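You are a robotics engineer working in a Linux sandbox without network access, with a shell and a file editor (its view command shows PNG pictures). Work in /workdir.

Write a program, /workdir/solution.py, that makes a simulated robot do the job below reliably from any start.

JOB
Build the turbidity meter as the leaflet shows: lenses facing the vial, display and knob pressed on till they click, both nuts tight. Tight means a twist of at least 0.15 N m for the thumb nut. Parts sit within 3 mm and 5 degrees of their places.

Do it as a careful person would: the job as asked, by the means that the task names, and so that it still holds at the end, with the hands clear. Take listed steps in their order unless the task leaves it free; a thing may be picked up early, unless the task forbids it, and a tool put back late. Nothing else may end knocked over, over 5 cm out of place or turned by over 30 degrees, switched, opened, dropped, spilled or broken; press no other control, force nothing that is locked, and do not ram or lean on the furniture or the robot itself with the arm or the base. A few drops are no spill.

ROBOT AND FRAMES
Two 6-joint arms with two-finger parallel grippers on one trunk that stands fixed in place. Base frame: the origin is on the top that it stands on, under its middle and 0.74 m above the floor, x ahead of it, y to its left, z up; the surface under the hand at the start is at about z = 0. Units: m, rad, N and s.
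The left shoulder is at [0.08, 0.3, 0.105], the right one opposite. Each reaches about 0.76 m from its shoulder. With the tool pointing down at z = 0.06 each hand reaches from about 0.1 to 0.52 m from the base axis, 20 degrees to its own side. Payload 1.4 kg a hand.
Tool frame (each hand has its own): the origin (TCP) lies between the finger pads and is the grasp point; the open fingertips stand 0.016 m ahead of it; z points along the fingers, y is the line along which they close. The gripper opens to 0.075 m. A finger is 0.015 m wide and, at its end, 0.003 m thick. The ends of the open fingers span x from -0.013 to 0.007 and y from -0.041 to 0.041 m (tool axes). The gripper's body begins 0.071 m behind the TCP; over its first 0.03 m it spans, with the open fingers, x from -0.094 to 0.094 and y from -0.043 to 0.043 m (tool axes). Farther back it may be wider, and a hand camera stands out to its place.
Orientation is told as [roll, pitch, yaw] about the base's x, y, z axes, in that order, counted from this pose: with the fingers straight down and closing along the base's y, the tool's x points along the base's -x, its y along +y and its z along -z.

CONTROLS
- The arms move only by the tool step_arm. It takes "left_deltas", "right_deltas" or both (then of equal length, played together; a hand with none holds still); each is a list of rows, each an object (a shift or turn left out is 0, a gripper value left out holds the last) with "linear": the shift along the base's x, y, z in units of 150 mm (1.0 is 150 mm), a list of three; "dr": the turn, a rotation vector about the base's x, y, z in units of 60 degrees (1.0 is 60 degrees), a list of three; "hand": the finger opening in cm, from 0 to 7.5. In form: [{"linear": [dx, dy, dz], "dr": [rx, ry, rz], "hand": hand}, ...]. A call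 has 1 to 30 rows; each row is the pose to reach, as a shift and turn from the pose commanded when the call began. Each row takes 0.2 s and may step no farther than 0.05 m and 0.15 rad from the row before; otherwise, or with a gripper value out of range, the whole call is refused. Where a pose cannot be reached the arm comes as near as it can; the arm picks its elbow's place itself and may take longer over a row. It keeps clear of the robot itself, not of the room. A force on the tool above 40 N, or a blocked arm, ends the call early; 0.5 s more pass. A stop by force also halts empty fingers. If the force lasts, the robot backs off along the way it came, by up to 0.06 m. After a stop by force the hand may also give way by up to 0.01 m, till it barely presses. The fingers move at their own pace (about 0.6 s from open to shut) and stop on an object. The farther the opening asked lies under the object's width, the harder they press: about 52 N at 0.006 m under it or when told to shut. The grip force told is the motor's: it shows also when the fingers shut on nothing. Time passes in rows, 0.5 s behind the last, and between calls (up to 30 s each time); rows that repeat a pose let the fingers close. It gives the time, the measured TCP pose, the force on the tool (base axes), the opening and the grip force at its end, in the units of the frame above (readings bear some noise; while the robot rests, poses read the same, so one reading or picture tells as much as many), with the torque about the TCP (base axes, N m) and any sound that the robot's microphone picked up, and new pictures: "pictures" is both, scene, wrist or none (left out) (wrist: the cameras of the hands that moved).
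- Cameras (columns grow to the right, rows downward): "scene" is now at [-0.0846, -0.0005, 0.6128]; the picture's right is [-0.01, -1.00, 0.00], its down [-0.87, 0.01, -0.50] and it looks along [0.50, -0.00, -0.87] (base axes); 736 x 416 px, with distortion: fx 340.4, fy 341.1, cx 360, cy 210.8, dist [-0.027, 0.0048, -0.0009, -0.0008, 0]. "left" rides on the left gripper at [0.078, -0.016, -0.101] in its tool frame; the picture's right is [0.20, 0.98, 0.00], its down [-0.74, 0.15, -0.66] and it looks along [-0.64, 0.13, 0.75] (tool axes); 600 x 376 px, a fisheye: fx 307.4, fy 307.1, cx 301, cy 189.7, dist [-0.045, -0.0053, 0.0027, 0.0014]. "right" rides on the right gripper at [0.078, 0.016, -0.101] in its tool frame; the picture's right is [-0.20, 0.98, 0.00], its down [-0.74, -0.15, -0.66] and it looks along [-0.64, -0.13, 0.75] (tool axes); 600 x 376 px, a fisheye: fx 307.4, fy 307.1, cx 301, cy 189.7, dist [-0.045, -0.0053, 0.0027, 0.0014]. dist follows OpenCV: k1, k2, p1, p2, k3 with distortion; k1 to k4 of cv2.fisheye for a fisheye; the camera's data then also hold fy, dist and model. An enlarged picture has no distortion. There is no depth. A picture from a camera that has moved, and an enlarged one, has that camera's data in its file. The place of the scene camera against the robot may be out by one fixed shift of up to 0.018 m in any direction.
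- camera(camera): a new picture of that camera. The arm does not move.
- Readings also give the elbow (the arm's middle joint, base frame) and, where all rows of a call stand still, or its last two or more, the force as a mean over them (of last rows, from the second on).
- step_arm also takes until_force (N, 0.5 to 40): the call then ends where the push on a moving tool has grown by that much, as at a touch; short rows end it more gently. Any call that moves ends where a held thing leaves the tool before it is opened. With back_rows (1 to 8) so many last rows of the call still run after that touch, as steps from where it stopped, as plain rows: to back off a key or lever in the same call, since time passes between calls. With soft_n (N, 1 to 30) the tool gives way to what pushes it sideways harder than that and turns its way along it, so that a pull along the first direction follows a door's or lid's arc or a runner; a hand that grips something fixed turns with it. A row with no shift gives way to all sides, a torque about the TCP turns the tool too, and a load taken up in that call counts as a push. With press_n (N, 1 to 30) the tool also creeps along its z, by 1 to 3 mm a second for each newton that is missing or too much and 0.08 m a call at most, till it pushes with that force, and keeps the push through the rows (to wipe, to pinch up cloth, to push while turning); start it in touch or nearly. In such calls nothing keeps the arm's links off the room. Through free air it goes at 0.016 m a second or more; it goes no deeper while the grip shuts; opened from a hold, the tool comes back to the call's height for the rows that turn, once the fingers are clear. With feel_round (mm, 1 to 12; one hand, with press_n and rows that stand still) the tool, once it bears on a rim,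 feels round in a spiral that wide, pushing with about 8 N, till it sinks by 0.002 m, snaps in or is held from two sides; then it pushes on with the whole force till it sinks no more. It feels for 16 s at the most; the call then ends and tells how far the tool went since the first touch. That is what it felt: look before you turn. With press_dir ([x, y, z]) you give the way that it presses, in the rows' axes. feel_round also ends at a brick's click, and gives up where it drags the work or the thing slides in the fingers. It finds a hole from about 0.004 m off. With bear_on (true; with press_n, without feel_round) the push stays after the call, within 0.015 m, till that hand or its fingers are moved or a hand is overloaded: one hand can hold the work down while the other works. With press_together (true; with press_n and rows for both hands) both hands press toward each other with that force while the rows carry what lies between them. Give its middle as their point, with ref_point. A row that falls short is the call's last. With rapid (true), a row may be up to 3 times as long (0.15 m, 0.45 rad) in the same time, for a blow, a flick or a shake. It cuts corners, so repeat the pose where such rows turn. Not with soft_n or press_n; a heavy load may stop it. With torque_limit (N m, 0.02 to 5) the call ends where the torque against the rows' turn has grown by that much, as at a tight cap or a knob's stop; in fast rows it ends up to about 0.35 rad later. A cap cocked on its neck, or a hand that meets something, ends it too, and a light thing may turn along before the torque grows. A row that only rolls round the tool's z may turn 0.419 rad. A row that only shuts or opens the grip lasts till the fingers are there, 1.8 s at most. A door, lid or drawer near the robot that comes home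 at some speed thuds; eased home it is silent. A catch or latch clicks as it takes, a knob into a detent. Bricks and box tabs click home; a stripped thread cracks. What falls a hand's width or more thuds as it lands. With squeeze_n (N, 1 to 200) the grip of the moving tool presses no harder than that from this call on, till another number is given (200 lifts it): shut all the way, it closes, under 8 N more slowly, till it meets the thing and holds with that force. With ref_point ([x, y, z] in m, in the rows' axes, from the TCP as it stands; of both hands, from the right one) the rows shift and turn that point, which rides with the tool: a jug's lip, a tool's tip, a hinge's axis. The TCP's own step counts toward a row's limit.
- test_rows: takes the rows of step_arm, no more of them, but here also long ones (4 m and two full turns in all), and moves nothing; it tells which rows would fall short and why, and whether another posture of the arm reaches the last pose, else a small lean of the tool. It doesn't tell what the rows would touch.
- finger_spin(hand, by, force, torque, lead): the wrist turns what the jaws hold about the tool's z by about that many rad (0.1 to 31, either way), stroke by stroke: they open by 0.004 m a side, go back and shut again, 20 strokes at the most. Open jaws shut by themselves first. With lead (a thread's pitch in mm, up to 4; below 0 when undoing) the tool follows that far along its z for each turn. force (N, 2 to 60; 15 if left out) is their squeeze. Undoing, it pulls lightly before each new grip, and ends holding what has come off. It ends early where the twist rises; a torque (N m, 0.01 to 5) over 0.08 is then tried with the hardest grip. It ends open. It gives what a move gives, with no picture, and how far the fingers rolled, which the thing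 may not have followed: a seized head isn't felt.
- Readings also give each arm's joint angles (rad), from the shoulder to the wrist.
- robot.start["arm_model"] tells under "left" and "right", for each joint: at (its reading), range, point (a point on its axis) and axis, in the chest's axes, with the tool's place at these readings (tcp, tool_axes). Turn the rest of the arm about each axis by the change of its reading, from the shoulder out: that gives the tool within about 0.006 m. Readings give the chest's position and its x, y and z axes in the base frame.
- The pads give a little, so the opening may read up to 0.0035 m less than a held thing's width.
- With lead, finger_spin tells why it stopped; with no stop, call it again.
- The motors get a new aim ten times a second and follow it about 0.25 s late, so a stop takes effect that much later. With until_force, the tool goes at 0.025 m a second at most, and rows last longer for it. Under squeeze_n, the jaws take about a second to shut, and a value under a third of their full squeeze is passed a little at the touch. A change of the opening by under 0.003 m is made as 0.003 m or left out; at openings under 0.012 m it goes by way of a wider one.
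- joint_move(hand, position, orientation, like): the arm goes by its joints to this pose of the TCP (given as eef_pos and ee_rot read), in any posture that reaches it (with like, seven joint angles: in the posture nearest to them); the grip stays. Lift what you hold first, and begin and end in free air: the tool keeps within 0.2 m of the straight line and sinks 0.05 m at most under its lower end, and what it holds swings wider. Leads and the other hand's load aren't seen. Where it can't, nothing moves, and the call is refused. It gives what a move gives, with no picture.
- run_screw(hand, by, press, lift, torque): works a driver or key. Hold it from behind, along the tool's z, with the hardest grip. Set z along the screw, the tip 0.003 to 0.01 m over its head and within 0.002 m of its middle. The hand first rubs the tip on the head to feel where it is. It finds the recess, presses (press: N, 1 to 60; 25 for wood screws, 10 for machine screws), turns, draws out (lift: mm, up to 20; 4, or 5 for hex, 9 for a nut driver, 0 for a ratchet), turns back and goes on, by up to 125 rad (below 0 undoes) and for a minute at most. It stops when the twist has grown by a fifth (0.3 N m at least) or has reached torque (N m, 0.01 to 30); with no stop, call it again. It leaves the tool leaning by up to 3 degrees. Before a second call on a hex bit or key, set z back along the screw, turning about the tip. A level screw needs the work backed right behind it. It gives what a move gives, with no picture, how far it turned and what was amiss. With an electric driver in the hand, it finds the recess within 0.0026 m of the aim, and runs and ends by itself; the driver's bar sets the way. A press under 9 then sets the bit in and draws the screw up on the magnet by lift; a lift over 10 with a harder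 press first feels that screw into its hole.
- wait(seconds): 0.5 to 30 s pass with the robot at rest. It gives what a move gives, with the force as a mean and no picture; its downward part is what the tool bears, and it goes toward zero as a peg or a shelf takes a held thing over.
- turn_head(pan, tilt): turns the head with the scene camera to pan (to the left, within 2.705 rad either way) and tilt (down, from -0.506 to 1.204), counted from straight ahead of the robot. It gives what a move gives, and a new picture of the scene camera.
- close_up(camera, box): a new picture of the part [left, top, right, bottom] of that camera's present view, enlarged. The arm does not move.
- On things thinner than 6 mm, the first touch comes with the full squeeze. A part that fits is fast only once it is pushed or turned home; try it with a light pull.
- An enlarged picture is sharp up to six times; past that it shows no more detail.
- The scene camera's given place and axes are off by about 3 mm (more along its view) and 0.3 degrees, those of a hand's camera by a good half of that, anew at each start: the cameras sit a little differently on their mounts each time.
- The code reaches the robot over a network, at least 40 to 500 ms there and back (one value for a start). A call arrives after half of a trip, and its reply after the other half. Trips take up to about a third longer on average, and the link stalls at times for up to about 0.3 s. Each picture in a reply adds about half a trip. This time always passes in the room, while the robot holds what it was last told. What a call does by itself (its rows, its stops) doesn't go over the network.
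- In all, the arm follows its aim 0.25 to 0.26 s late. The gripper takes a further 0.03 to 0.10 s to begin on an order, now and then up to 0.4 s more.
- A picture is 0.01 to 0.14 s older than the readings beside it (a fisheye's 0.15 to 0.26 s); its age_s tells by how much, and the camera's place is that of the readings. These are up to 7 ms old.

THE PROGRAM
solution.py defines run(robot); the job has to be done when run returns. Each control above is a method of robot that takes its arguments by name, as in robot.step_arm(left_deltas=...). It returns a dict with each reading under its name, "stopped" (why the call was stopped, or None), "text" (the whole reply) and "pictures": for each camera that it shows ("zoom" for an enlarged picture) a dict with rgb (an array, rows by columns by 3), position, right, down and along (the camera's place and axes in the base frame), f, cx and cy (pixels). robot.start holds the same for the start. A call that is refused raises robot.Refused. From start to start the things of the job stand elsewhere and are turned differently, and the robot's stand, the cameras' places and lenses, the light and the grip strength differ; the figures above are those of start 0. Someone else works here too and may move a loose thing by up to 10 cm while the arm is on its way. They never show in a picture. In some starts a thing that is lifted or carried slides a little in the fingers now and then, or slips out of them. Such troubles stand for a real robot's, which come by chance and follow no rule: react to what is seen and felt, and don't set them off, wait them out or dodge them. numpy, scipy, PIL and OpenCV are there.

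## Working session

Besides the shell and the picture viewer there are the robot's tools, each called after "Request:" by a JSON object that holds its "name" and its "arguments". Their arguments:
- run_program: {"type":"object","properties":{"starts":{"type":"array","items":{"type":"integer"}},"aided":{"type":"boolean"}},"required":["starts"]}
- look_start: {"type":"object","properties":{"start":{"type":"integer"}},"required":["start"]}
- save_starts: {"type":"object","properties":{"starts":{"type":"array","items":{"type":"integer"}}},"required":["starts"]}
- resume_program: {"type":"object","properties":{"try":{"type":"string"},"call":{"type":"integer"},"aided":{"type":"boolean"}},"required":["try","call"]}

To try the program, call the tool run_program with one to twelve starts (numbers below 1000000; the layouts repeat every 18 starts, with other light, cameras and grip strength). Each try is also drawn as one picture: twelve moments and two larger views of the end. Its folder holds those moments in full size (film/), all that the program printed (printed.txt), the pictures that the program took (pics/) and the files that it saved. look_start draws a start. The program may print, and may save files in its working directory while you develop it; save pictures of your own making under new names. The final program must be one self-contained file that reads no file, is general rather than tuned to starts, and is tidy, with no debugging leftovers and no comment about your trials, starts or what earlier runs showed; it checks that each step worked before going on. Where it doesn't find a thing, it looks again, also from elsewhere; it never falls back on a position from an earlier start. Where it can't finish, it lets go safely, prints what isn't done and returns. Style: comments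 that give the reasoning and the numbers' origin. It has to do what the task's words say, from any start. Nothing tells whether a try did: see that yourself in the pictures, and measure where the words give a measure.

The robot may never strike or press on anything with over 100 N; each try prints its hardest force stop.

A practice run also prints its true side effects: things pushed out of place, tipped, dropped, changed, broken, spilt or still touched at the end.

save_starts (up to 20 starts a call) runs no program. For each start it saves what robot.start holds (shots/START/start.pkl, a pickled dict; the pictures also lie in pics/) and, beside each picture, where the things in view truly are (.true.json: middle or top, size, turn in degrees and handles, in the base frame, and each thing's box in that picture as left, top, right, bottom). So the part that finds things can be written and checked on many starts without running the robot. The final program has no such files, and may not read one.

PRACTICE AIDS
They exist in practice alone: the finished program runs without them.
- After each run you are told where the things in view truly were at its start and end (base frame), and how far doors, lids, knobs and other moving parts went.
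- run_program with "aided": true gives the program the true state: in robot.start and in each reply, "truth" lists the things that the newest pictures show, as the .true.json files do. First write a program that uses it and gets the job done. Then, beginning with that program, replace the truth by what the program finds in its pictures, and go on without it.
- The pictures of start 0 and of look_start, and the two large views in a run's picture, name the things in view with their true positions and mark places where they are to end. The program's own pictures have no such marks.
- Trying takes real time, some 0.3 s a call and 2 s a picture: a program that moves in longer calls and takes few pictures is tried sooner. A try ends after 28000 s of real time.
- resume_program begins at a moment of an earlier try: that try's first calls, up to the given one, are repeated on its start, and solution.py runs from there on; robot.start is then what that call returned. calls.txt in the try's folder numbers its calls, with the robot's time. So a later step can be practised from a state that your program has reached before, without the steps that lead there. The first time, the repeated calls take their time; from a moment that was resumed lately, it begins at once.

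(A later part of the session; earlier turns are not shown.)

```bash
cd /workdir; cat src/d_fitting.py src/e_arms.py
```

```text
# ----------------------------------------------------------------------------
# Fitting a model's edges to pictures.
# ----------------------------------------------------------------------------

class Edges:
    """The edge points of a shape that one picture should show, and the colour step at each."""

    def __init__(self, picture, shape, T, others, grain, most=260):
        self.picture, self.middle = picture, shape.middle
        sharp, shown, along, facing, vague, pale = shape.edges_from(apply(inverse(T), picture.eye))
        keep = np.flatnonzero(facing & picture.shows(picture.project(apply(T, shown))))
        keep = keep[thinned(len(keep), 2 * most)]
        sight = apply(T, sharp[keep]) - picture.eye
        across = unit(np.cross(sight, along[keep] @ T[:3, :3].T))
        aside = max(0.3, 0.6 * grain) * across
        rays = unit(np.vstack([sight, sight + aside, sight - aside]))
        depth, colour = cast([(shape, T), *others], picture.eye, rays)
        depth, colour = depth.reshape(3, -1), colour.reshape(3, -1, 3)
        step = colour[1] - colour[2]
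        # Seen: nothing stands before it, on at least one side. Steps under 15 % are no use.
        clear = depth > norm(sight) - 0.7
        seen = np.flatnonzero((clear[0] | (clear[1] & clear[2])) & ((norm(step) > 0.25) | pale[keep]))
        seen = seen[thinned(len(seen), most)]
        self.index = keep[seen]
        self.points, self.vague, self.pale, step = shown[self.index], vague[self.index], pale[self.index], step[seen]
        # Shade and shine change brightness more than hue, so brightness counts half.
        self.way = unit(step - 0.5 * step.mean(1, keepdims=True))
        self.size = np.where(self.pale, 0.35, np.minimum(dot(step, self.way), 1.5))
        placed, along = apply(T, self.points), along[self.index] @ T[:3, :3].T
        self.pixels = picture.project(placed)
        self.along = unit(picture.project(placed + 0.1 * along) - self.pixels)
        self.normal = self.along[:, ::-1] * [1, -1]
        side = dot(picture.project(placed + 0.1 * across[seen]) - self.pixels, self.normal)
        self.normal *= np.sign(side)[:, None]

    def along_way(self, steps):
        """How much of these (points, places, 3) colour steps is of the expected sort."""
        return np.where(self.pale[:, None], norm(steps), dot(steps, self.way[:, None]))

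    def trace(self, level, reach):
        """Find the peaks of the expected colour step within `reach` pixels across each edge."""
        self.scale = 2 ** level
        across = np.arange(-reach - 2, reach + 3) * self.scale
        line = self.pixels[:, None] + across[:, None] * self.normal[:, None]
        profile = sum(self.picture.colours(line + k * self.scale * self.along[:, None], level)
                      for k in (-1.5, 0, 1.5)) / 3
        slope = self.along_way((profile[:, 2:] - profile[:, :-2]) / (profile.mean(1, keepdims=True) + DARK))
        left, mid, right = slope[:, :-2], slope[:, 1:-1], slope[:, 2:]
        peak = (mid >= left) & (mid > right) & (mid > FAINTEST) & self.picture.shows(line[:, 2:-2], 0)
        shift = 0.5 * (right - left) / np.maximum(2 * mid - left - right, 1e-6)
        self.peaks = across[2:-2] + np.clip(shift, -0.5, 0.5) * self.scale
        # A step counts fully from about a third of the expected size on.
        self.strength = peak * np.tanh(mid / (0.2 * self.size)[:, None])

    def match(self, T, width, swell=0.0):
        """Per point: the way to the likeliest peak, its weight, and the effect on it of the pose
        and of the share by which the shape swells."""
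        outward = (self.points - self.middle) @ T[:3, :3].T
        placed = apply(T, self.points) + swell * outward
        pixels = self.picture.project(placed)
        gap = self.peaks - dot(pixels - self.pixels, self.normal)[:, None]
        weight = self.strength * np.exp(-0.5 * (gap / width[:, None]) ** 2)
        best = (np.arange(len(gap)), weight.argmax(1))
        slope = np.stack([dot(self.picture.project(placed + 0.1 * axis) - pixels, self.normal) / 0.1
                          for axis in np.eye(3)], 1)
        return gap[best], weight[best], np.c_[slope, np.cross(placed - T[:3, 3], slope), dot(slope, outward)]


FAINTEST = 0.035  # a step of the logarithm over two pixels that stands clear of the grain


def thinned(count, most):
    return np.linspace(0, count - 1, min(count, most)).round().astype(int)


def level_for(picture, point, grain):
    """How often to halve a picture so that a pixel at that point covers about `grain` mm."""
    return int(np.clip(np.round(np.log2(grain / picture.pixel_size(point))), 0, 4))


class Fit:
    """A fitted pose, its covariance, and the share of edges found."""

    def __init__(self, T, covariance, quality, count):
        self.T, self.covariance = T, covariance
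        self.quality, self.count = quality, count


def refine(pictures, shape, start, prior, covariance, others=(), grains=(1.0, 0.4, 0.15)):
    """Draw a shape's edges onto the pictures' edges, from coarse to fine."""
    # Blur and glare make a thing look a tenth of a millimetre larger or smaller. So its size is
    # an unknown, too; else a small part would seem to tell its distance too well.
    T, swell, belief = start, 0.0, np.pad(np.linalg.inv(covariance), (0, 1))
    belief[6, 6] = (0.001 + 0.1 / shape.reach) ** -2
    for grain in grains:
        middle, sets = apply(T, shape.middle), []
        for picture in pictures:
            level = level_for(picture, middle, grain)
            size = picture.pixel_size(middle)
            edges = Edges(picture, shape, T, others, size * 2 ** level)
            if len(edges.points):
                edges.trace(level, 5)
                # Flutes and roundings leave edges 0.12 mm off the model, however sharp the picture.
                edges.noise = np.maximum(0.5 * edges.scale, np.hypot(0.12, edges.vague) / size)
                sets.append(edges)
        count = sum(len(edges.points) for edges in sets)
        if count < 12:
            return Fit(start, covariance, 0.0, count)
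        for width in (5.0, 3.5, 2.5, 2.0):
            information, pull, found = np.zeros((7, 7)), np.zeros(7), 0.0
            for edges in sets:
                gap, weight, J = edges.match(T, width * edges.noise, swell)
                found += weight.sum()
                # Neighbours err alike: a picture counts as 25 independent points at most.
                weight = weight * min(1.0, 25 / len(gap)) / edges.noise ** 2
                information += J.T @ (J * weight[:, None])
                pull += J.T @ (weight * gap)
            step = np.linalg.solve(information + belief, pull + belief @ np.r_[difference(prior, T), -swell])
            T, swell = changed(T, step[:6]), swell + step[6]
    return Fit(T, np.linalg.inv(information + belief)[:6, :6], found / count, count)


def sweep(picture, shape, T, others, grain, reach, axes):
    """Score all shifts of up to `reach` mm along two axes; returns the best few (score, pose)."""
    middle = apply(T, shape.middle)
    level = level_for(picture, middle, grain)
    grain = picture.pixel_size(middle) * 2 ** level
    edges = Edges(picture, shape, T, others, grain, most=120)
    if len(edges.points) < 12:
        return []
    ticks = np.arange(-int(reach / grain / 1.4), int(reach / grain / 1.4) + 1) * grain * 1.4
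    shifts = (ticks[:, None, None] * axes[0] + ticks[:, None] * axes[1]).reshape(-1, 3)
    placed = apply(T, edges.points)
    moves = np.stack([(picture.project(placed + 5 * axis) - picture.project(placed - 5 * axis)) / 10
                      for axis in np.eye(3)], 1)
    pixels = edges.pixels[:, None] + shifts @ moves
    across = 1.2 * 2 ** level * edges.normal[:, None]
    ratio = (picture.colours(pixels + across, level) + DARK) / (
        picture.colours(pixels - across, level) + DARK)
    step = edges.along_way(np.log(ratio))
    score = np.tanh(np.maximum(step, 0) / (0.3 * edges.size)[:, None]).mean(0)
    grid = score.reshape(len(ticks), -1).astype(np.float32)
    tops = np.flatnonzero(grid >= cv2.dilate(grid, np.ones((3, 3))))
    return [(score[i], changed(T, np.r_[shifts[i], 0, 0, 0]))
            for i in tops[np.argsort(-score[tops])[:3]]]


def locate(pictures, shape, prior, covariance, others=(), reach=0.0, yaws=(0.0,), up=UP):
    """Search `reach` mm round the prior, across `up`, at these turns; then refine the best."""
    grain = float(np.clip(shape.reach / 30, 0.5, 1.3))
    first = unit(np.cross(up, np.eye(3)[np.argmin(np.abs(up))]))
    starts = [found for yaw in yaws if reach for found in sweep(
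        pictures[0], shape, changed(prior, np.r_[0, 0, 0, yaw * up]), others, grain, reach,
        (first, np.cross(up, first)))]
    starts.sort(key=lambda found: -found[0])
    starts = [T for score, T in starts[:3] if score > 0.8 * starts[0][0]] or [prior]
    fits = [refine(pictures, shape, T, prior, covariance, others, (grain, grain / 2)) for T in starts]
    best = max(fits, key=lambda fit: fit.quality)
    return refine(pictures, shape, best.T, prior, covariance, others, (0.25, 0.12))


# ----------------------------------------------------------------------------
# The arms. Joints: swing, shoulder, elbow, wrist pitch, wrist lean, roll. The
# lengths and ranges are those of robot.start["arm_model"].
# ----------------------------------------------------------------------------

SIDES = {'left': 1, 'right': -1}
DOWN = pose(turn=(0, np.pi, 0))  # the tool's axes with the fingers straight down
UPPER_ARM, FOREARM, CRANK, WRIST = 264.0, np.hypot(245, 60), np.arctan2(60, 245), 74.0
WRIST_IN_TOOL = np.array([-44.0, 0.0, -166.3])
RANGE = np.array([[-2.57, -1.52, 0.05, -1.525, -1.52, -2.05], [2.57, 2.05, 3.04, 1.525, 1.52, 2.05]])
# What the readings keep to: the command lies up to 0.03 rad from them, and the elbow stays bent.
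LOWEST = np.array([-2.5, -0.75, 0.45, -1.45, -1.45, -2.0])
HIGHEST = np.array([2.5, 1.9, 2.7, 1.49, 1.45, 2.0])


def shoulder(side):
    return np.array([60.0, 300.0 * SIDES[side], 105.0])


def forward(side, q):
    swing, lift, elbow, pitch, lean, roll = q
    slope = lift + elbow - np.pi / 2
    tip = slope + pitch - np.pi / 2
    r = 20 + UPPER_ARM * np.sin(lift) + FOREARM * np.cos(slope - CRANK) - WRIST * np.sin(tip)
    z = UPPER_ARM * np.cos(lift) - FOREARM * np.sin(slope - CRANK) - WRIST * np.cos(tip)
    return (upright(*shoulder(side), swing) @ pose((r, 0, z), (0, tip, 0)) @ pose(turn=(lean, 0, 0))
            @ upright(yaw=roll) @ DOWN @ pose(-WRIST_IN_TOOL))


def joints_for(side, T):
    """Out of reach, the arm comes out stretched, which no range allows."""
    x, y, z = apply(T, WRIST_IN_TOOL) - shoulder(side)
    swing = np.arctan2(y, x)
    M = upright(yaw=-swing) @ T @ DOWN
    tip = np.arctan2(M[0, 2], M[2, 2])
    r, z = np.hypot(x, y) - 20 + WRIST * np.sin(tip), z + WRIST * np.cos(tip)
    d = np.hypot(r, z)
    lift = np.arctan2(r, z) - np.arccos(np.clip(
        (UPPER_ARM ** 2 + d * d - FOREARM ** 2) / (2 * UPPER_ARM * d), -1, 1))
    slope = np.arctan2(UPPER_ARM * np.cos(lift) - z, r - UPPER_ARM * np.sin(lift)) + CRANK
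    return np.array([swing, lift, slope + np.pi / 2 - lift, tip - slope + np.pi / 2,
                     -np.arcsin(np.clip(M[1, 2], -1, 1)), np.arctan2(M[1, 0], M[1, 1])])


class Belief:
    """One Kalman filter over both arms' errors and the places of the things on the table."""

    def __init__(self):
        self.x, self.P = np.zeros(0), np.zeros((0, 0))

    def add(self, mean, deviation):
        """New unknowns; returns where they stand in the state."""
        count = len(self.x)
        self.x = np.r_[self.x, mean]
        self.P = np.pad(self.P, (0, len(mean)))
        index = np.arange(count, len(self.x))
        self.reset(index, mean, deviation)
        return index

    def reset(self, index, mean, deviation):
        self.x[index] = mean
        self.P[index] = self.P[:, index] = 0
        self.P[index, index] = np.square(deviation)

    def loosen(self, index, covariance):
        self.P[np.ix_(index, index)] += covariance

    def update(self, H, S, change, covariance):
        """H x, believed with covariance S, turns out changed by so much, with this covariance."""
        gain = self.P @ H.T @ np.linalg.inv(S)
        self.x += gain @ change
        self.P -= gain @ (S - covariance) @ gain.T
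        self.P = (self.P + self.P.T) / 2


# An arm's errors, as (mean, deviation): six joint offsets (the wrist's make up the "2 to 6
# degrees"), sag of shoulder and elbow per 300 mm of lever, lean of the base, a fixed shift,
# and last what none of these explains at the present pose: play in the gears, mostly.
ERRORS = np.array([(0, 0.5), (0, 0.6), (0, 0.6), (0, 4), (0, 2.5), (0, 2.5), (-0.25, 0.3), (-0.7, 0.5),
                   (0, 0.3), (-0.55, 0.5), *[(0, 25)] * 3, *[(0, 0.9)] * 3, *[(0, 0.25)] * 3])
ERRORS[[*range(10), 16, 17, 18]] *= DEG


class Eye:
    """A camera that rides on a frame, its `tool`, whose true pose the filter holds."""

    held = None

    def photo(self, points=None):
        """A picture placed in the tool's frame: the whole view, or a close-up round these points."""
        if points is None:
            data = self.link.call('camera', camera=self.side)['pictures'][self.side]
        else:
            box = self.lens.box_round(points)
            data = self.link.call('close_up', camera=self.side, box=box)['pictures']['zoom']
        return Picture(data, self.lens.T)


class Head(Eye):
    """The scene camera, which stays turned to the table. It may be out by 18 mm and 0.3 degrees."""

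    side, fingers = 'scene', Group([])

    def __init__(self, link, belief):
        self.link, self.belief = link, belief
        data = link.call('turn_head', pan=0, tilt=1.05)['pictures']['scene']
        self.mount = pose(camera_pose(data)[:3, 3])
        self.lens = Picture(data, inverse(self.mount) @ camera_pose(data))
        self.index = belief.add(np.zeros(6), np.repeat([9, 0.35 * DEG], 3))

    @property
    def tool(self):
        return changed(self.mount, self.belief.x[self.index])

    def sensitivity(self):
        return np.eye(len(self.belief.x))[self.index]


class Arm(Eye):
    """One arm with its hand camera. Poses are true ones unless they are called read."""

    def __init__(self, link, belief, side):
        self.link, self.belief, self.side = link, belief, side
        self.index = belief.add(*ERRORS.T)
        self.held = self.grasp = self.grip = None
        # Rows count from the pose last `sent`; friction leaves the joints behind it by `lag`.
        self.sent, self.lag, self.bearing = self.read, np.zeros(6), False
        # The errors' shifts cancel at the pose that the arm starts in, to a few millimetres.
        H = self.sensitivity()[:3]
        S = H @ belief.P @ H.T + 16 * np.eye(3)
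        belief.update(H, S, (self.read - self.tool)[:3, 3], 0 * S)
        # The camera's place on its mount is found from the fingers that it sees.
        data = link.robot.start['pictures'][side]
        self.lens = Picture(data, inverse(self.read) @ camera_pose(data))
        fit = refine([self.lens], self.fingers, EYE, EYE, spread(3, 0.1), grains=(1.6, 1.6, 0.8, 0.4, 0.4))
        self.lens.T = inverse(fit.T) @ self.lens.T

    def reading(self, name):
        return self.link.last[f'{self.side}_{name}']

    @property
    def read(self):
        turn = Rotation.from_euler('xyz', self.reading('ee_rot')).as_rotvec()
        return pose(1000 * np.array(self.reading('eef_pos')), turn) @ DOWN

    @property
    def joints(self):
        return joints_for(self.side, self.read)

    @property
    def tool(self):
        return self.true_pose(self.joints, self.belief.x[self.index])

    @property
    def opening(self):
        return 1000 * self.reading('gripper_width')

    @property
    def fingers(self):
        return fingers_at(self.opening)

    def bends(self, q, errors):
        """How far the true joints lie from these readings."""
        lever = np.cos(q[0]), np.sin(q[0]), 0
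        reach = (forward(self.side, q)[:3, 3] - shoulder(self.side)) @ lever - 20
        bend = errors[:6].copy()
        bend[1:3] -= errors[6:8] * [reach, reach - UPPER_ARM * np.sin(q[1])] / 300
        return bend

    def footing(self, errors):
        base = shoulder(self.side)
        return pose(base + errors[10:13], (*errors[8:10], 0)) @ pose(-base)

    def true_pose(self, q, errors):
        T = self.footing(errors) @ forward(self.side, q + self.bends(q, errors))
        return changed(T, errors[13:])

    def joints_at(self, T):
        """The joint readings at which the tool truly has this pose."""
        errors = self.belief.x[self.index]
        q = joints_for(self.side, inverse(self.footing(errors)) @ changed(T, -errors[13:]))
        return q - self.bends(q - errors[:6], errors)

    def slack(self, T):
        """How far each joint stays from its lower and its upper end. The robot holds the readings
        to the ranges, but the true joints meet their stops, too, 0.04 rad beyond them."""
        read, true = self.joints_at(T), joints_for(self.side, T)
        return np.minimum([read - LOWEST, HIGHEST - read], np.array([true - LOWEST, HIGHEST - true]) + 0.04)

    def within_reach(self, T):
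        """The joints for this pose, with the tool leaned outward as far as elbow and wrist need it."""
        outward = unit((T[:3, 3] - shoulder(self.side)) * [1, 1, 0])
        for lean in np.arange(0, 50) * DEG:
            leaned = changed(T, np.r_[0, 0, 0, lean * np.cross(outward, UP)])
            if self.slack(leaned)[[0, 1], [2, 3]].min() > -0.01:
                break
        return self.joints_at(leaned)

    def sensitivity(self):
        """How the tool's true pose depends on the filter's state."""
        H, q, errors = np.zeros((6, len(self.belief.x))), self.joints, self.belief.x[self.index]
        T = self.true_pose(q, errors)
        for column, step in zip(self.index, 1e-5 * np.eye(len(errors))):
            H[:, column] = difference(self.true_pose(q, errors + step), T) / 1e-5
        return H

    def command(self, name, **arguments):
        """Any control that moves this arm. What play there was is forgotten with the way gone."""
        before = self.read
        reply = self.link.call(name, **arguments)
        way = difference(self.read, before)
        kept = np.exp(-(norm(way[:3]) + 150 * norm(way[3:]) + 6) / 120)
        local, belief = self.index[13:], self.belief
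        belief.x[local] *= kept
        belief.P[local] *= kept
        belief.P[:, local] *= kept
        belief.loosen(local, np.diag(ERRORS[13:, 1] ** 2 * (1 - kept ** 2)))
        return reply

    def commands(self, path, lag=0):
        """The poses to command for the readings to follow this path of joint angles."""
        return [forward(self.side, np.clip(q + lag, *RANGE)) for q in path]

    def rows(self, commands, opening=None):
        steps = [difference(T, self.sent) for T in commands]
        for before, step in zip(steps, steps[1:]):
            # Past half a turn, the shortest rotation vector jumps to the other way round.
            if norm(step[3:] - before[3:]) > np.pi:
                step[3:] -= 2 * np.pi * unit(step[3:])
        hand = {} if opening is None else {'hand': float(opening) / 10}
        return [{'linear': (step[:3] / 150).tolist(), 'dr': (step[3:] / (60 * DEG)).tolist(), **hand}
                for step in steps]

    def play(self, path, opening=None, bearing=False, lag=None, **options):
        """Run through these joint readings; returns why the arm stopped short, or None.

        The command leads by the lag last seen in free air. `bearing` tells that the hand may end up
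        pushing on something: it then stays behind for another reason, which is not made up for.
        """
        poses = self.commands(path, self.lag if lag is None else lag)
        poses = [T for A, B in zip([self.sent] + poses, poses) for T in straight(A, B, 45)]
        for first in range(0, len(poses), 30):
            batch = poses[first:first + 30]
            reply = self.command('step_arm', **{f'{self.side}_deltas': self.rows(batch, opening)}, **options)
            self.sent = batch[-1]
            stopped = reply['stopped'] or ('out of reach' if 'out of reach' in reply['text'] else None)
            if stopped:
                self.sent = self.read
                break
        self.bearing = bearing and not stopped
        if not self.bearing:
            self.lag = joints_for(self.side, self.sent) - self.joints
        return stopped

    @property
    def aim(self):
        """The joint readings that the present command is meant to bring about."""
        return joints_for(self.side, self.sent) - self.lag

    @property
    def aimed(self):
        return self.true_pose(self.aim, self.belief.x[self.index])

    def go(self, *poses, stride=12, **options):
        """Short straight moves through these poses, with a pause at each."""
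        path = [forward(self.side, self.aim)]
        for T in poses:
            path += straight(path[-1], forward(self.side, self.within_reach(T)), stride)
            path += path[-1:]
        return self.play([joints_for(self.side, T) for T in path[1:]], **options)

    def set_fingers(self, opening, **options):
        return self.play([self.aim], opening, self.bearing, **options)


def straight(A, B, stride):
    """Poses from A (left out) to B, at most `stride` mm and 0.14 rad apart."""
    way = difference(B, A)
    count = int(max(norm(way[:3]) / stride, norm(way[3:]) / 0.14)) + 1
    return [changed(A, way * (i + 1) / count) for i in range(count)]


class Link:
    """The robot, its newest readings, and whether a catch has been heard."""

    def __init__(self, robot):
        self.robot, self.last, self.clicked = robot, robot.start, False

    def call(self, name, **arguments):
        reply = getattr(self.robot, name)(**arguments)
        if 'left_eef_pos' in reply:
            self.last = reply
            self.clicked |= bool(re.search('heard:.*(snap|click)', reply['text']))
        return reply
```

```bash
cd /workdir; cat src/fa_bench.py src/fb_colours.py
```

```text
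# ----------------------------------------------------------------------------
# The things on the table, and measuring them with a hand camera.
# ----------------------------------------------------------------------------

HIDDEN = ('block', 'lamp', 'beam', 'scatter', 'battery')  # under the cover


class Thing:
    """A part. The filter holds its x, y and yaw; `rest` is how its `shape` stands there."""

    def __init__(self, belief, kind, chassis):
        self.belief, self.kind, self.shape, self.chassis = belief, kind, SHAPES[kind], chassis
        self.index = belief.add(np.zeros(3), np.ones(3))
        self.rest, self.lost, self.seen = EYE, True, False
        self.tumbled = False  # if it has yet to be seen from close by which way up it is
        self.seat = None  # once it is built in: its pose in the chassis
        self.turns = 0  # how far a nut has been screwed on

    def put(self, T, shift=1.5, turn=3.0, shape=None):
        yaw, self.seat, self.lost = yaw_of(T), None, False
        if shape in POSTURES[self.kind]:
            self.shape = shape
        self.belief.reset(self.index, (*T[:2, 3], yaw), (shift, shift, turn * DEG))
        self.rest = inverse(upright(*T[:2, 3], 0, yaw)) @ T

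    def loosen(self, shift, turn):
        self.belief.loosen(self.index, np.diag([shift, shift, turn * DEG]) ** 2)

    @property
    def T(self):
        if self.seat is not None:
            return self.chassis.T @ self.seat
        x, y, yaw = self.belief.x[self.index]
        return upright(x, y, 0, yaw) @ self.rest


class Bench:
    """All that is known of the table."""

    def __init__(self, robot):
        self.link, self.belief = Link(robot), Belief()
        self.arms = [Arm(self.link, self.belief, side) for side in SIDES]
        self.head = Head(self.link, self.belief)
        self.chassis = Thing(self.belief, 'chassis', None)
        self.things = [self.chassis] + [Thing(self.belief, kind, self.chassis) for kind in STEPS]
        self.clutter = []

    def first(self, kind):
        return next(thing for thing in self.things if thing.kind == kind)

    @property
    def loose(self):
        held = [arm.held for arm in self.arms]
        return [thing for thing in self.things if thing.seat is None and not thing.lost and thing not in held]

    @property
    def built(self):
        return [thing for thing in self.things if thing.seat is not None]

    def members(self, thing):
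        """The chassis comes with all that is built into it."""
        return [thing] + (self.built if thing is self.chassis else [])

    def model(self, thing):
        if thing is not self.chassis:
            return thing.shape
        covered = self.first('cover').seat is not None
        return Group([(thing.shape, EYE)] + [(part.shape, part.seat) for part in self.built
                                             if not (covered and part.kind in HIDDEN)])

    def standing(self, without=()):
        return [(thing.shape, thing.T) for thing in self.loose + self.built if thing not in without]

    def scene(self, eye, without=()):
        """What this camera may see, in its tool's frame."""
        back = inverse(eye.tool)
        things = [(shape, back @ T) for shape, T in self.standing(without)] + [(eye.fingers, EYE)]
        if eye.held not in (None, *without):
            things.append((eye.held.shape, eye.grip))
        return things

    def expect(self, eye, thing):
        """A thing's pose in the tool's frame, how that depends on the state, and its covariance."""
        tool, T = eye.tool, thing.T
        H = -eye.sensitivity()
        H[:3] -= skew(T[:3, 3] - tool[:3, 3]) @ H[3:]
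        H[[0, 1, 5], thing.index] = 1
        H = np.kron(np.eye(2), tool[:3, :3].T) @ H
        # The models themselves are good to a tenth of a millimetre.
        return inverse(tool) @ T, H, H @ self.belief.P @ H.T + spread(0.12, 0.12)

    def fit(self, eye, pictures, thing, reach=45):
        """Fit a thing's edges, searching as far round its believed pose as that is in doubt."""
        prior, _, S = self.expect(eye, thing)
        doubt, turn = np.sqrt(np.diag(S)[:3].max()), np.sqrt(S[5, 5])
        shape = self.model(thing)
        step = 3 / shape.reach
        count = 0 if shape.turned else min(6, int(2.5 * turn / step + 0.5))
        return locate(pictures, shape, prior, S, self.scene(eye, self.members(thing)),
                      min(reach, 3 * doubt + 2), step * np.arange(-count, count + 1), up=eye.tool[2, :3])

    def learn(self, eye, thing, fit, least=None):
        """Take a fit into the filter if it can be believed. Returns if it was."""
        prior, H, S = self.expect(eye, thing)
        least = least or thing.shape.sure
        change = difference(fit.T, prior)
        # 30 is far out in the tail of the chi-square with six degrees of freedom.
        if fit.quality < least or fit.count < 30 or change @ np.linalg.solve(S + spread(1, 0.7), change) > 30:
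            return False
        # The filter is linear, so a large change is trusted to some percent only.
        rough = np.linalg.inv(fit.covariance + spread(0.03 * norm(change[:3]), 0.03 * norm(change[3:]) / DEG))
        self.belief.update(H, S, change, np.linalg.inv(rough + 1e-3 * np.linalg.inv(S)))
        return True

    def observe(self, eye, pictures, thing, least=None):
        return self.learn(eye, thing, self.fit(eye, pictures, thing), least)

    def fit_either_way(self, eye, picture, thing, reach=45):
        """Most parts look much the same after half a turn, so both ways are tried. The thing is left
        turned the better way; returns that fit."""
        fit, rest = self.fit(eye, [picture], thing, reach), thing.rest
        if thing.shape.turned or thing.kind == 'battery':
            return fit
        thing.rest = rest @ upright(yaw=np.pi)
        other = self.fit(eye, [picture], thing, reach)
        say('   WAYS', thing.kind, round(fit.quality, 2), round(other.quality, 2))
        if other.quality > fit.quality + 0.02:
            return other
        thing.rest = rest
        return fit

    def in_view(self, arm, thing):
        """The size in pixels of what the camera shows of a thing, or 0."""
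        corners = apply(inverse(arm.tool) @ thing.T, thing.shape.corners)
        shown = arm.lens.shows(arm.lens.project(corners), 10).mean()
        distance = norm(corners.mean(0) - arm.lens.eye)
        size = thing.shape.reach * arm.lens.f[0] / distance
        return size * shown if shown > 0.6 and distance < 420 else 0

    def look_round(self, arm, most=6):
        """Learn the arm's errors from the largest things in its whole view."""
        picture = arm.photo()
        things = [thing for thing in self.loose if thing.kind != 'vial' and self.in_view(arm, thing) > 12]
        things.sort(key=lambda thing: -self.in_view(arm, thing))
        return sum(self.observe(arm, [picture], thing, 0.6) for thing in things[:most])

    def measure_grip(self, arm, pictures, least=0.5):
        """Measure how the held part sits in the fingers. Returns if it was found there.

        Between flat pads it can only slide along them and pitch about the line that joins them.
        """
        shape, scene = arm.held.shape, self.scene(arm, [arm.held])
        kept = locate(pictures, shape, arm.grip, spread([0.6, 0.4, 0.5], [0.5, 0.8, 0.7]), scene)
        slid = locate(pictures, shape, arm.grip, spread([8, 0.4, 8], [0.7, 12, 1]), scene, 14,
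                      np.arange(-20, 21, 5) * DEG, np.array([0.0, 1.0, 0.0]))
        fit = slid if slid.quality > kept.quality + 0.05 else kept
        if fit.quality > least:
            arm.grip = fit.T
        return fit.quality > least


# ----------------------------------------------------------------------------
# Searching the table by colour. This gives the rough places from which edges
# are fitted.
# ----------------------------------------------------------------------------

# Brightness and two hues, from logarithms of red, green and blue. Shade changes brightness, so
# that counts half.
TONES = np.array([unit(np.ones(3)) / 2, unit(np.array([1.0, 0, -1])), unit(np.array([-1.0, 2, -1]))])


def lattice(centre, half, step):
    """A square of points on a level plane."""
    ticks = np.arange(-int(half / step), int(half / step) + 1) * step
    return centre + np.stack(np.broadcast_arrays(ticks[:, None], ticks, 0.0), -1)


class Chart:
    """A camera's whole view, and the colour that the bare table has at each place in it."""

    def __init__(self, eye, centre):
        self.eye, self.picture = eye, eye.photo()
        pixels = self.pixels(self.picture, lattice(centre, 200, 10))
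        table = np.median(np.log(self.picture.colours(pixels)[self.picture.shows(pixels)] + DARK), 0)
        logs = np.log(self.picture.rgb[::4, ::4].astype(np.float32) + DARK)
        # The light varies over the table; a blur over the pixels that look like wood follows it.
        for width in (0.15, 0.1, 0.07):
            weight = np.exp(-0.5 * (norm((logs - table) @ TONES.T)[..., None] / width) ** 2)
            total, share = (cv2.GaussianBlur(image, (0, 0), 7) for image in (weight * logs, weight))
            table = (total + 1e-3 * table) / (share[..., None] + 1e-3)
        self.table = table.astype(np.float32)

    def pixels(self, picture, points):
        return picture.project(apply(inverse(self.eye.tool), points))

    def tones(self, picture, points, step):
        """How the picture differs from bare table at a lattice of points; zero outside it."""
        pixels = self.pixels(picture, points)
        level = level_for(picture, apply(inverse(self.eye.tool), points.mean((0, 1))), 0.7 * step)
        table = cv2.remap(self.table, (self.pixels(self.picture, points) / 4).astype(np.float32), None,
                          cv2.INTER_LINEAR, borderMode=cv2.BORDER_REPLICATE)
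        tones = (np.log(picture.colours(pixels, level) + DARK) - table) @ TONES.T
        return (tones * picture.shows(pixels, 0)[..., None]).astype(np.float32)

    def matches(self, picture, shape, poses, reach, step):
        """Slide a shape up to `reach` mm from these poses, which share their place, and compare
        its looks with the picture. Returns (likeness, pose) at each peak; 1 is a perfect match."""
        middle, origin = poses[0][:3, 3] + shape.middle * UP, apply(self.eye.tool, picture.eye)
        slant = norm((middle - origin)[:2]) / abs((middle - origin)[2])
        half = (int((shape.reach + min(slant, 2) * middle[2] * 0.6) / step) + 3) * step
        points = lattice(middle, half + step / 2, step)
        rays = unit(points.reshape(-1, 3) - origin)
        seen = self.tones(picture, lattice(middle, half + reach + step / 2, step), step)
        scores = []
        for T in poses:
            depth, colour = cast([(shape, T)], origin, rays)
            looks = cv2.GaussianBlur(((colour - TABLE) @ TONES.T).reshape(points.shape).astype(np.float32),
                                     (0, 0), 0.6)
            # A rim of table counts in, so that a patch of a larger thing matches badly.
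            window = cv2.dilate((depth < np.inf).reshape(points.shape[:2]).astype(np.float32), np.ones((5, 5)))
            scores.append(2 * cv2.matchTemplate(seen, looks, cv2.TM_CCORR) / (
                cv2.matchTemplate(dot(seen, seen), window, cv2.TM_CCORR) + (looks ** 2).sum() + 1e-6))
        best, which = np.max(scores, 0), np.argmax(scores, 0)
        shifts = lattice(0, len(best) / 2 * step, step)
        peaks = np.argwhere(best >= cv2.dilate(best, np.ones((5, 5))))
        return [(best[i, j], pose(shifts[i, j]) @ poses[which[i, j]]) for i, j in peaks]

    def guesses(self, shapes):
        """Where on the table the whole view might show one of these shapes, the likeliest first."""
        origin, reach = apply(self.eye.tool, self.picture.eye), shapes[0].reach
        step = float(np.clip(reach / 9, 2, 6))
        # Within cells of this size the line of sight turns by 9 degrees at most.
        size, found = 0.3 * origin[2], []
        for x, y in itertools.product(*(np.arange(low + size / 2, 600, size) for low in (-100, -600))):
            centre = np.array([x, y, 0])
            if norm(centre - origin) < 1.8 * origin[2] and self.picture.shows(self.pixels(self.picture, centre), -40):
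                found += [(*match, shape) for shape in shapes for match in self.matches(
                    self.picture, shape, turns_of(shape, centre, step), size / 2 + step, step)]
        found.sort(key=lambda match: -match[0])
        for i, (likeness, T, shape) in enumerate(found[:300]):
            if all(norm(T[:2, 3] - other[:2, 3]) > 12 + reach / 2 for _, other, _ in found[:i]):
                yield likeness, T, shape


def turns_of(shape, place, step):
    """Poses of a shape at one place, so many that its ends move by two steps from one to the next."""
    count = 1 if shape.turned else int(np.pi * shape.reach / step) + 1
    return [upright(*place[:2], 0, yaw) for yaw in np.arange(count) * 2 * np.pi / count]
```

```bash
cd /workdir; cat src/g_planning.py
```

```text
# ----------------------------------------------------------------------------
# Choosing grasps and ways.
# ----------------------------------------------------------------------------

# Per part, the best first: the yaw of the tool, the width between the pads, and where the
# fingertips go: x, and height over the foot. They stay 2.5 mm or more over the table and over the
# rim of the part's seat. The board has only 2.5 mm of edge over its rim, so its header is best.
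CARD_PINCHES = [(90, 20, 0, 19), (0, 8.1, 0, 19)]
PINCHES = {
    'block': [(0, 46, 0, 7.5), (90, 58, 0, 7.5)],
    'lamp': CARD_PINCHES, 'beam': CARD_PINCHES, 'scatter': CARD_PINCHES,
    'battery': [(0, 42, 0, 10), (90, 24, 0, 10)],
    'board': [(0, 14, -7, 12), (90, 60, 0, 2.5)],
    'display': [(0, 30, 0, 3), (90, 34, 0, 3)],
    'cover': [(0, 60, x, 14) for x in (-3, -35, 35)],
    'nut': [(0, 24, 0, 6)], 'vial': [(0, 24.8, 0, 47)], 'knob': [(0, 19, 0, 4)], 'hood': [(0, 40, 0, 12)],
}
TIP = pose((0, 0, 16))  # the fingertips in the tool's frame


class Grasp:
    """T is the tool's pose in the part's frame. One that rights a toppled part has a `turn`: the
    pose of the righted shape in the toppled one. The cost grows whenever the grasp has failed."""

    def __init__(self, T, width, pitch, cost, turn=None):
        self.T, self.width, self.pitch, self.cost, self.turn = T, width, abs(pitch), cost, turn
        self.opening = min(75.0, width + 12)


def pinch(x, z, yaw, pitch):
    """Pitching the tool about the line between its pads lets it reach farther out or nearer in."""
    return upright(x, 0, z, yaw * DEG) @ pose(turn=(0, pitch * DEG, 0)) @ DOWN @ inverse(TIP)


def plain_grasps(shape, pinches):
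    turns = range(0, 360, 20) if shape.turned else (0, 180)
    return [Grasp(pinch(x, z + 4 * abs(np.sin(pitch * DEG)), yaw + turn, pitch), width, pitch,
                  min(rank, 1) + abs(pitch) / 12)
            for rank, (yaw, width, x, z) in enumerate(pinches) for turn in turns
            for pitch in (0, -10, 10, -20, 20, -28, 28, -36, 36)]


def toppled_grasps(shape):
    """A part is stood up by a quarter turn about the line between the pads. Low over the table the
    tool can pitch by some 52 degrees toward its camera and by 38 the other way, which just does."""
    width, length, height = shape.high[1] - shape.low[1], 2 * shape.high[0], shape.high[2]
    # The fingertips go 11 mm in from two faces, or just past the axis of a round part, but they
    # stay high enough over the table, before and after.
    x = -1 if shape.turned else max(length / 2 - 11, 10 - length / 2)
    z = height / 2 - 1 if shape.righted.turned else max(height - 11, 6.5)
    grasps = plain_grasps(shape, [(0, width, 0, max(3, z - 2))])
    for yaw in range(0, 360, 20) if shape.turned else (0,):
        spin = upright(yaw=yaw * DEG)
        for pitch in (37, 38, 39, 42, 45):
            for T in (pinch(x, z, 0, pitch), pinch(x, z, 180, pitch - 90)):
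                if min(room(T, width, []), room(inverse(shape.turn) @ T, width, [])) > 1:
                    grasps.append(Grasp(spin @ T, width, pitch, 0, spin @ shape.turn))
    return grasps


def block_points(x, y, z, step):
    """Points on the faces of a box with these (low, high) ranges."""
    ticks = [np.linspace(low, high, int((high - low) / step) + 2) for low, high in (x, y, z)]
    grid = np.stack(np.meshgrid(*ticks), -1).reshape(-1, 3)
    return grid[np.any((grid == grid.min(0)) | (grid == grid.max(0)), 1)]


def outline_of(shape, margin=0, step=6):
    """Points on a box round a shape."""
    return block_points(*zip(shape.corners.min(0) - margin, shape.corners.max(0) + margin), step)


def finger_points():
    """Points on a finger's pad and back, closer together than a stud is thick."""
    points = []
    for z in np.arange(16, -57, -4.0):
        front, back, thick = min(6.9, 20.1 - z), -4 - 0.92 * (16 - z), np.interp(-z, (-16, 16, 56), (2.5, 8, 25))
        for x in np.linspace(front, back, int((front - back) / 5) + 2):
            points += [(x, 0, z), (x, np.interp(x, (back, front), (min(thick, 5), thick)), z)]
    return np.array(points)


FINGER_POINTS = finger_points()
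BODY_POINTS = np.vstack([block_points((-100, 22), (-62, 62), (-100, -57), 14),  # the fingers' slides
                         apply(pose((78, 0, -101), (0, -41 * DEG, 0)),  # either hand's camera
                               block_points((-12, 12), (-30, 30), (-12, 12), 14)),
                         block_points((6, 70), (-16, 16), (-125, -100), 20),  # its stalk
                         block_points((-94, 6), (-45, 45), (-250, -100), 30)])  # the wrist


def hand_points(opening):
    return np.vstack([(FINGER_POINTS + [0, opening / 2, 0]) * [1, side, 1] for side in (1, -1)])


# The head's mast and the arms' feet with their plates, as a hand camera shows them.
FIXTURES = [(Shape([disc(0, 0, 110, 0, 55, BLACK), disc(0, 0, 84, 0, 105, BLACK), disc(-10, 0, 60, 0, 600, BLACK),
                    *(disc(60, y, 84, 0, 150, BLACK) for y in (-300, 300))], 50), EYE)]
PLATES = [(Shape([box(60, y, 76, 204, 0, 2, BLACK) for y in (-300, 300)], 50), EYE)]


def body_gap(T):
    return clearance(apply(T, BODY_POINTS), FIXTURES, 50)


def near_body(T):
    """If the hand is within 50 mm of the robot's body, or so far askew that it may meet its arm."""
    return body_gap(T) < 50 or tilt_of(T @ DOWN) > 35 * DEG


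def away(T, distance):
    """This pose, shifted straight away from the mast or from an arm's foot, whichever is nearer."""
    ways = (T[:3, 3] - [np.zeros(3), shoulder('left'), shoulder('right')]) * [1, 1, 0]
    return pose(distance * unit(ways[norm(ways).argmin()])) @ T


def room(T, opening, things):
    """The clearance of a hand at this pose; among the parts, its body counts 8 mm larger."""
    tips, body = apply(T, hand_points(opening)), apply(T, BODY_POINTS)
    return min(clearance(tips, things, 8), tips[:, 2].min() + 2, clearance(body, things, 16) - 8,
               body[:, 2].min() - 3)


GRASPS = {shape: toppled_grasps(shape) if shape.righted else plain_grasps(shape, PINCHES[kind])
          for kind in PINCHES for shape in POSTURES[kind]}


def lift_for(thing, T, tool):
    """How far over this pose of the tool the open fingers clear a part that stands at T."""
    corners = thing.shape.corners
    top = apply(T, corners[corners[:, 2] < {'cover': 40, 'board': 27}.get(thing.kind, 99)])[:, 2].max()
    return top + 5 - apply(tool, hand_points(0))[:, 2].min()


def strain(arm, T, lift):
    """A cost that grows as joints near their ends at this tool pose or over it; inf beyond them."""
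    slack = min(arm.slack(raised(T, height)).min() for height in (0, lift))
    return 10 * max(0, 0.15 - slack) if slack > 0 else np.inf


def crowding(T, opening, things):
    gap = room(T, opening, things)
    return 0.6 * max(0, 5 - gap) if gap > 1 else np.inf


class Move:
    """One arm takes a part by one grasp and brings it to `seat` in the chassis, or else to `spot`
    on the table; `turn` is that of a grasp that rights it on the way."""

    def __init__(self, cost, arm, thing, grasp, seat=None, spot=None, turn=None):
        self.cost, self.arm, self.thing, self.grasp = cost, arm, thing, grasp
        self.seat, self.spot, self.turn = seat, spot, turn
        self.stiffness = STIFFNESS  # the arm's at the seat, as last felt


DETOUR = 4.0  # what setting a part down and taking it again costs, against a cramped or tilted grasp


class Planner(Bench):
    def obstacles(self, without=None):
        return self.standing(self.members(without) if without else ()) + self.clutter + FIXTURES

    def short_rows(self, arm, path):
        """At which of these joint readings the robot would hold the arm back. It keeps a margin of
        its own round its body, so near that it is asked."""
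        if not any(near_body(forward(arm.side, q)) for q in path):
            return []
        asked = thinned(len(path), 30)
        rows = arm.rows(arm.commands([path[i] for i in asked]))
        text = self.link.call('test_rows', **{f'{arm.side}_deltas': rows})['text']
        say('   TEST', arm.side, len(rows), text[:200]) if 'short' in text else None
        short = re.search(r'fall short: row ([\d, ]+)', text)
        return [asked[int(row) - 1] for row in re.findall(r'\d+', short.group(1))] if short else []

    def way_to(self, arm, goal, opening, floor):
        """A route that the robot accepts, if need be with a bend away from its body."""
        for bend in (0, 40, 80):
            path = route(arm, goal, self.obstacles(), opening, floor + 1.5 * bend, bend)
            if not self.short_rows(arm, path):
                break
        return path

    def park(self, arm, swing=1.8):
        """Swing an arm out to its side, out of the other's way and of the head camera's view."""
        q = np.array([swing * SIDES[arm.side], 0.3, 1.1, 1.3, 0, 0])
        if np.abs(arm.joints - q).max() > 0.2:
            goal = arm.true_pose(q, self.belief.x[arm.index])
            follow(arm, self.way_to(arm, goal, arm.opening, 120))

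    def give_way(self, arm):
        for other in self.arms:
            if other is not arm:
                self.park(other)

    def allowed(self, arm, T):
        """If the robot lets the hand take this pose."""
        if not near_body(T):
            return True
        self.give_way(arm)
        path = route(arm, T, [], 0, T[2, 3] + 30, 60)
        return len(path) - 1 not in self.short_rows(arm, path)

    def seats_for(self, kind):
        """The free places for this kind of part, in the chassis' frame."""
        carrier, places = SEATS[kind].carrier, SEATS[kind].places
        base = EYE if carrier == 'chassis' else self.first(carrier).seat
        taken = [thing.seat[:3, 3] for thing in self.things if thing.kind == kind and thing.seat is not None]
        return [base @ T for T in places if all(norm((base @ T)[:3, 3] - at) > 10 for at in taken)]

    def takes(self, thing, T, ways):
        """Moves for those of the ways {(arm, grasp): cost} that serve for a part at T, cheapest first."""
        things = self.obstacles(thing) + [(self.model(thing), T)]
        moves = []
        for (arm, grasp), cost in ways.items():
            cost += strain(arm, T @ grasp.T, lift_for(thing, T, T @ grasp.T))
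            if cost < np.inf:
                cost += crowding(T @ grasp.T, grasp.opening, things)
            if cost < np.inf:
                moves.append(Move(cost, arm, thing, grasp))
        moves.sort(key=lambda move: move.cost)
        return (move for move in moves if self.allowed(move.arm, T @ move.grasp.T))

    def seating(self, arm, thing, grasp):
        """The best move into a seat with this grasp, or None. A round part goes in at any yaw."""
        if grasp.pitch > 20:
            return None
        things, moves = self.obstacles(thing), []
        turns = np.arange(0, 360, 20) * DEG if thing.kind in ROUND else [0]
        for seat in (place @ upright(yaw=turn) for place in self.seats_for(thing.kind) for turn in turns):
            T = self.chassis.T @ seat @ grasp.T
            cost = strain(arm, T, SEATS[thing.kind].free + 6) + 0.2 * abs(arm.joints_at(T)[5])
            if cost < np.inf:
                cost += 2 * grasp.cost + crowding(T, grasp.width + 6, things)
            if cost < np.inf:
                moves.append(Move(cost, arm, thing, grasp, seat=seat))
        moves.sort(key=lambda move: move.cost)
        return next((move for move in moves if self.allowed(arm, self.chassis.T @ move.seat @ grasp.T)), None)

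    def spots(self, thing):
        """Free places on the table to stand a part on, the nearest to the chassis first."""
        things = self.obstacles(thing) + PLATES
        points = outline_of(thing.shape, step=12)
        places = [upright(x, y, 0, yaw * DEG) for x in range(140, 400, 30) for y in range(-270, 271, 30)
                  for yaw in range(0, 360, 30)]
        places.sort(key=lambda T: norm(T[:2, 3] - (self.chassis.T[:2, 3] + thing.T[:2, 3] + [440, 0]) / 4))
        return (T for T in places if clearance(apply(T, points), things, 25) > 20)

    def spot_for(self, arm, thing, hold, opening):
        """A free place that this hand can stand a part on, with the tool at `hold` in its frame."""
        things = self.obstacles(thing)
        for spot in self.spots(thing):
            T = raised(spot, 3) @ hold
            if strain(arm, T, 20) < 0.5 and room(T, opening, things) > 2 and self.allowed(arm, T):
                return spot
        return None

    def ending(self, arm, thing, grasp):
        """The move with this grasp that seats a part or, if it has toppled, rights it; or None."""
        if not thing.shape.righted:
            return self.seating(arm, thing, grasp)
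        if grasp.turn is None:
            return None
        spot = self.spot_for(arm, thing, inverse(grasp.turn) @ grasp.T, grasp.opening)
        return None if spot is None else Move(0, arm, thing, grasp, spot=spot, turn=grasp.turn)

    def plan(self, thing):
        """The next move toward the part's seat: straight on, or by way of the table to grip anew."""
        ways = {(arm, grasp): grasp.cost for arm in self.arms for grasp in GRASPS[thing.shape]}
        best, starts = Move(np.inf, None, thing, None), {}
        for pick in self.takes(thing, thing.T, ways):
            if pick.cost >= best.cost:
                break
            if pick.cost < min(starts.values(), default=np.inf) + 2:
                starts[pick.arm, pick.grasp] = pick.cost
            end = self.ending(pick.arm, thing, pick.grasp)
            if end and pick.cost + end.cost < best.cost:
                best = end
                best.cost += pick.cost
        if starts and best.cost > DETOUR + min(starts.values()):
            ends = {(arm, grasp): end.cost for arm, grasp in ways for end in [self.ending(arm, thing, grasp)] if end}
            ends = {way: cost for way, cost in ends.items() if cost < min(ends.values()) + 1.5}
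            floor = DETOUR + min(starts.values()) + min(ends.values(), default=np.inf)
            for count, spot in enumerate(self.spots(thing)):
                # Each further place that is tried lowers the demands.
                if best.cost <= floor + 0.5 + count / 100:
                    break
                first = next(self.takes(thing, spot, starts), None)
                second = first and next(self.takes(thing, spot, ends), None)
                if second and DETOUR + first.cost + second.cost < best.cost:
                    best = Move(DETOUR + first.cost + second.cost, first.arm, thing, first.grasp, spot=spot)
        return best if best.arm else None


def route(arm, goal, things, opening, floor, bend=0):
    """Joint readings that take the hand up, across and down to the goal, as low as is clear. Near
    the robot's body, the hand first gets `bend` mm away from it, where it has room to turn."""
    start, errors = arm.tool, arm.belief.x[arm.index]
    points = np.vstack([hand_points(opening), BODY_POINTS])
    if arm.held:
        points = np.vstack([points, apply(arm.grip, outline_of(arm.held.shape))])
    corners = [arm.joints, *(arm.within_reach(away(T, bend)) for T in (start, goal)
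                             if bend and body_gap(T) < 50), arm.within_reach(goal)]
    across = [start]
    for first, last in zip(corners, corners[1:]):
        count = int(max(np.abs(last - first) / [0.07, 0.07, 0.1, 0.1, 0.1, 0.11])) + 1
        across += [arm.true_pose(q, errors) for q in np.linspace(first, last, count + 1)[1:]]
    least = max(start[2, 3], goal[2, 3], floor)
    for height in np.arange(least, max(least + 1, 220), 12):
        high = [raised(T, height - T[2, 3]) for T in across]
        hands = (apply(arm.true_pose(arm.within_reach(T), errors), points) for T in high[1:-1])
        if all(hand[:, 2].min() > 5 and clearance(hand, things, 10) > 8 for hand in hands):
            break
    path = straight(start, high[0], 25) + high[1:] + straight(high[-1], goal, 25)
    return [arm.within_reach(T) for T in path]


class Trouble(Exception):
    """A step did not work."""


class Impasse(Trouble):
    """All ways have been tried; only a change on the table can help."""


def follow(arm, path, opening=None):
    """Travel along these joint readings. From a stop, the one sure way out is the way it came."""
    start = arm.joints
    stopped = arm.play(path, opening, lag=0)
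    if stopped and 'left the tool' not in stopped:
        reached = np.abs(path - arm.joints).max(1).argmin()
        arm.play(path[:reached][::-1] + [start], lag=0)
    if stopped:
        raise Trouble(f'the {arm.side} arm was stopped on its way: {stopped}')
```

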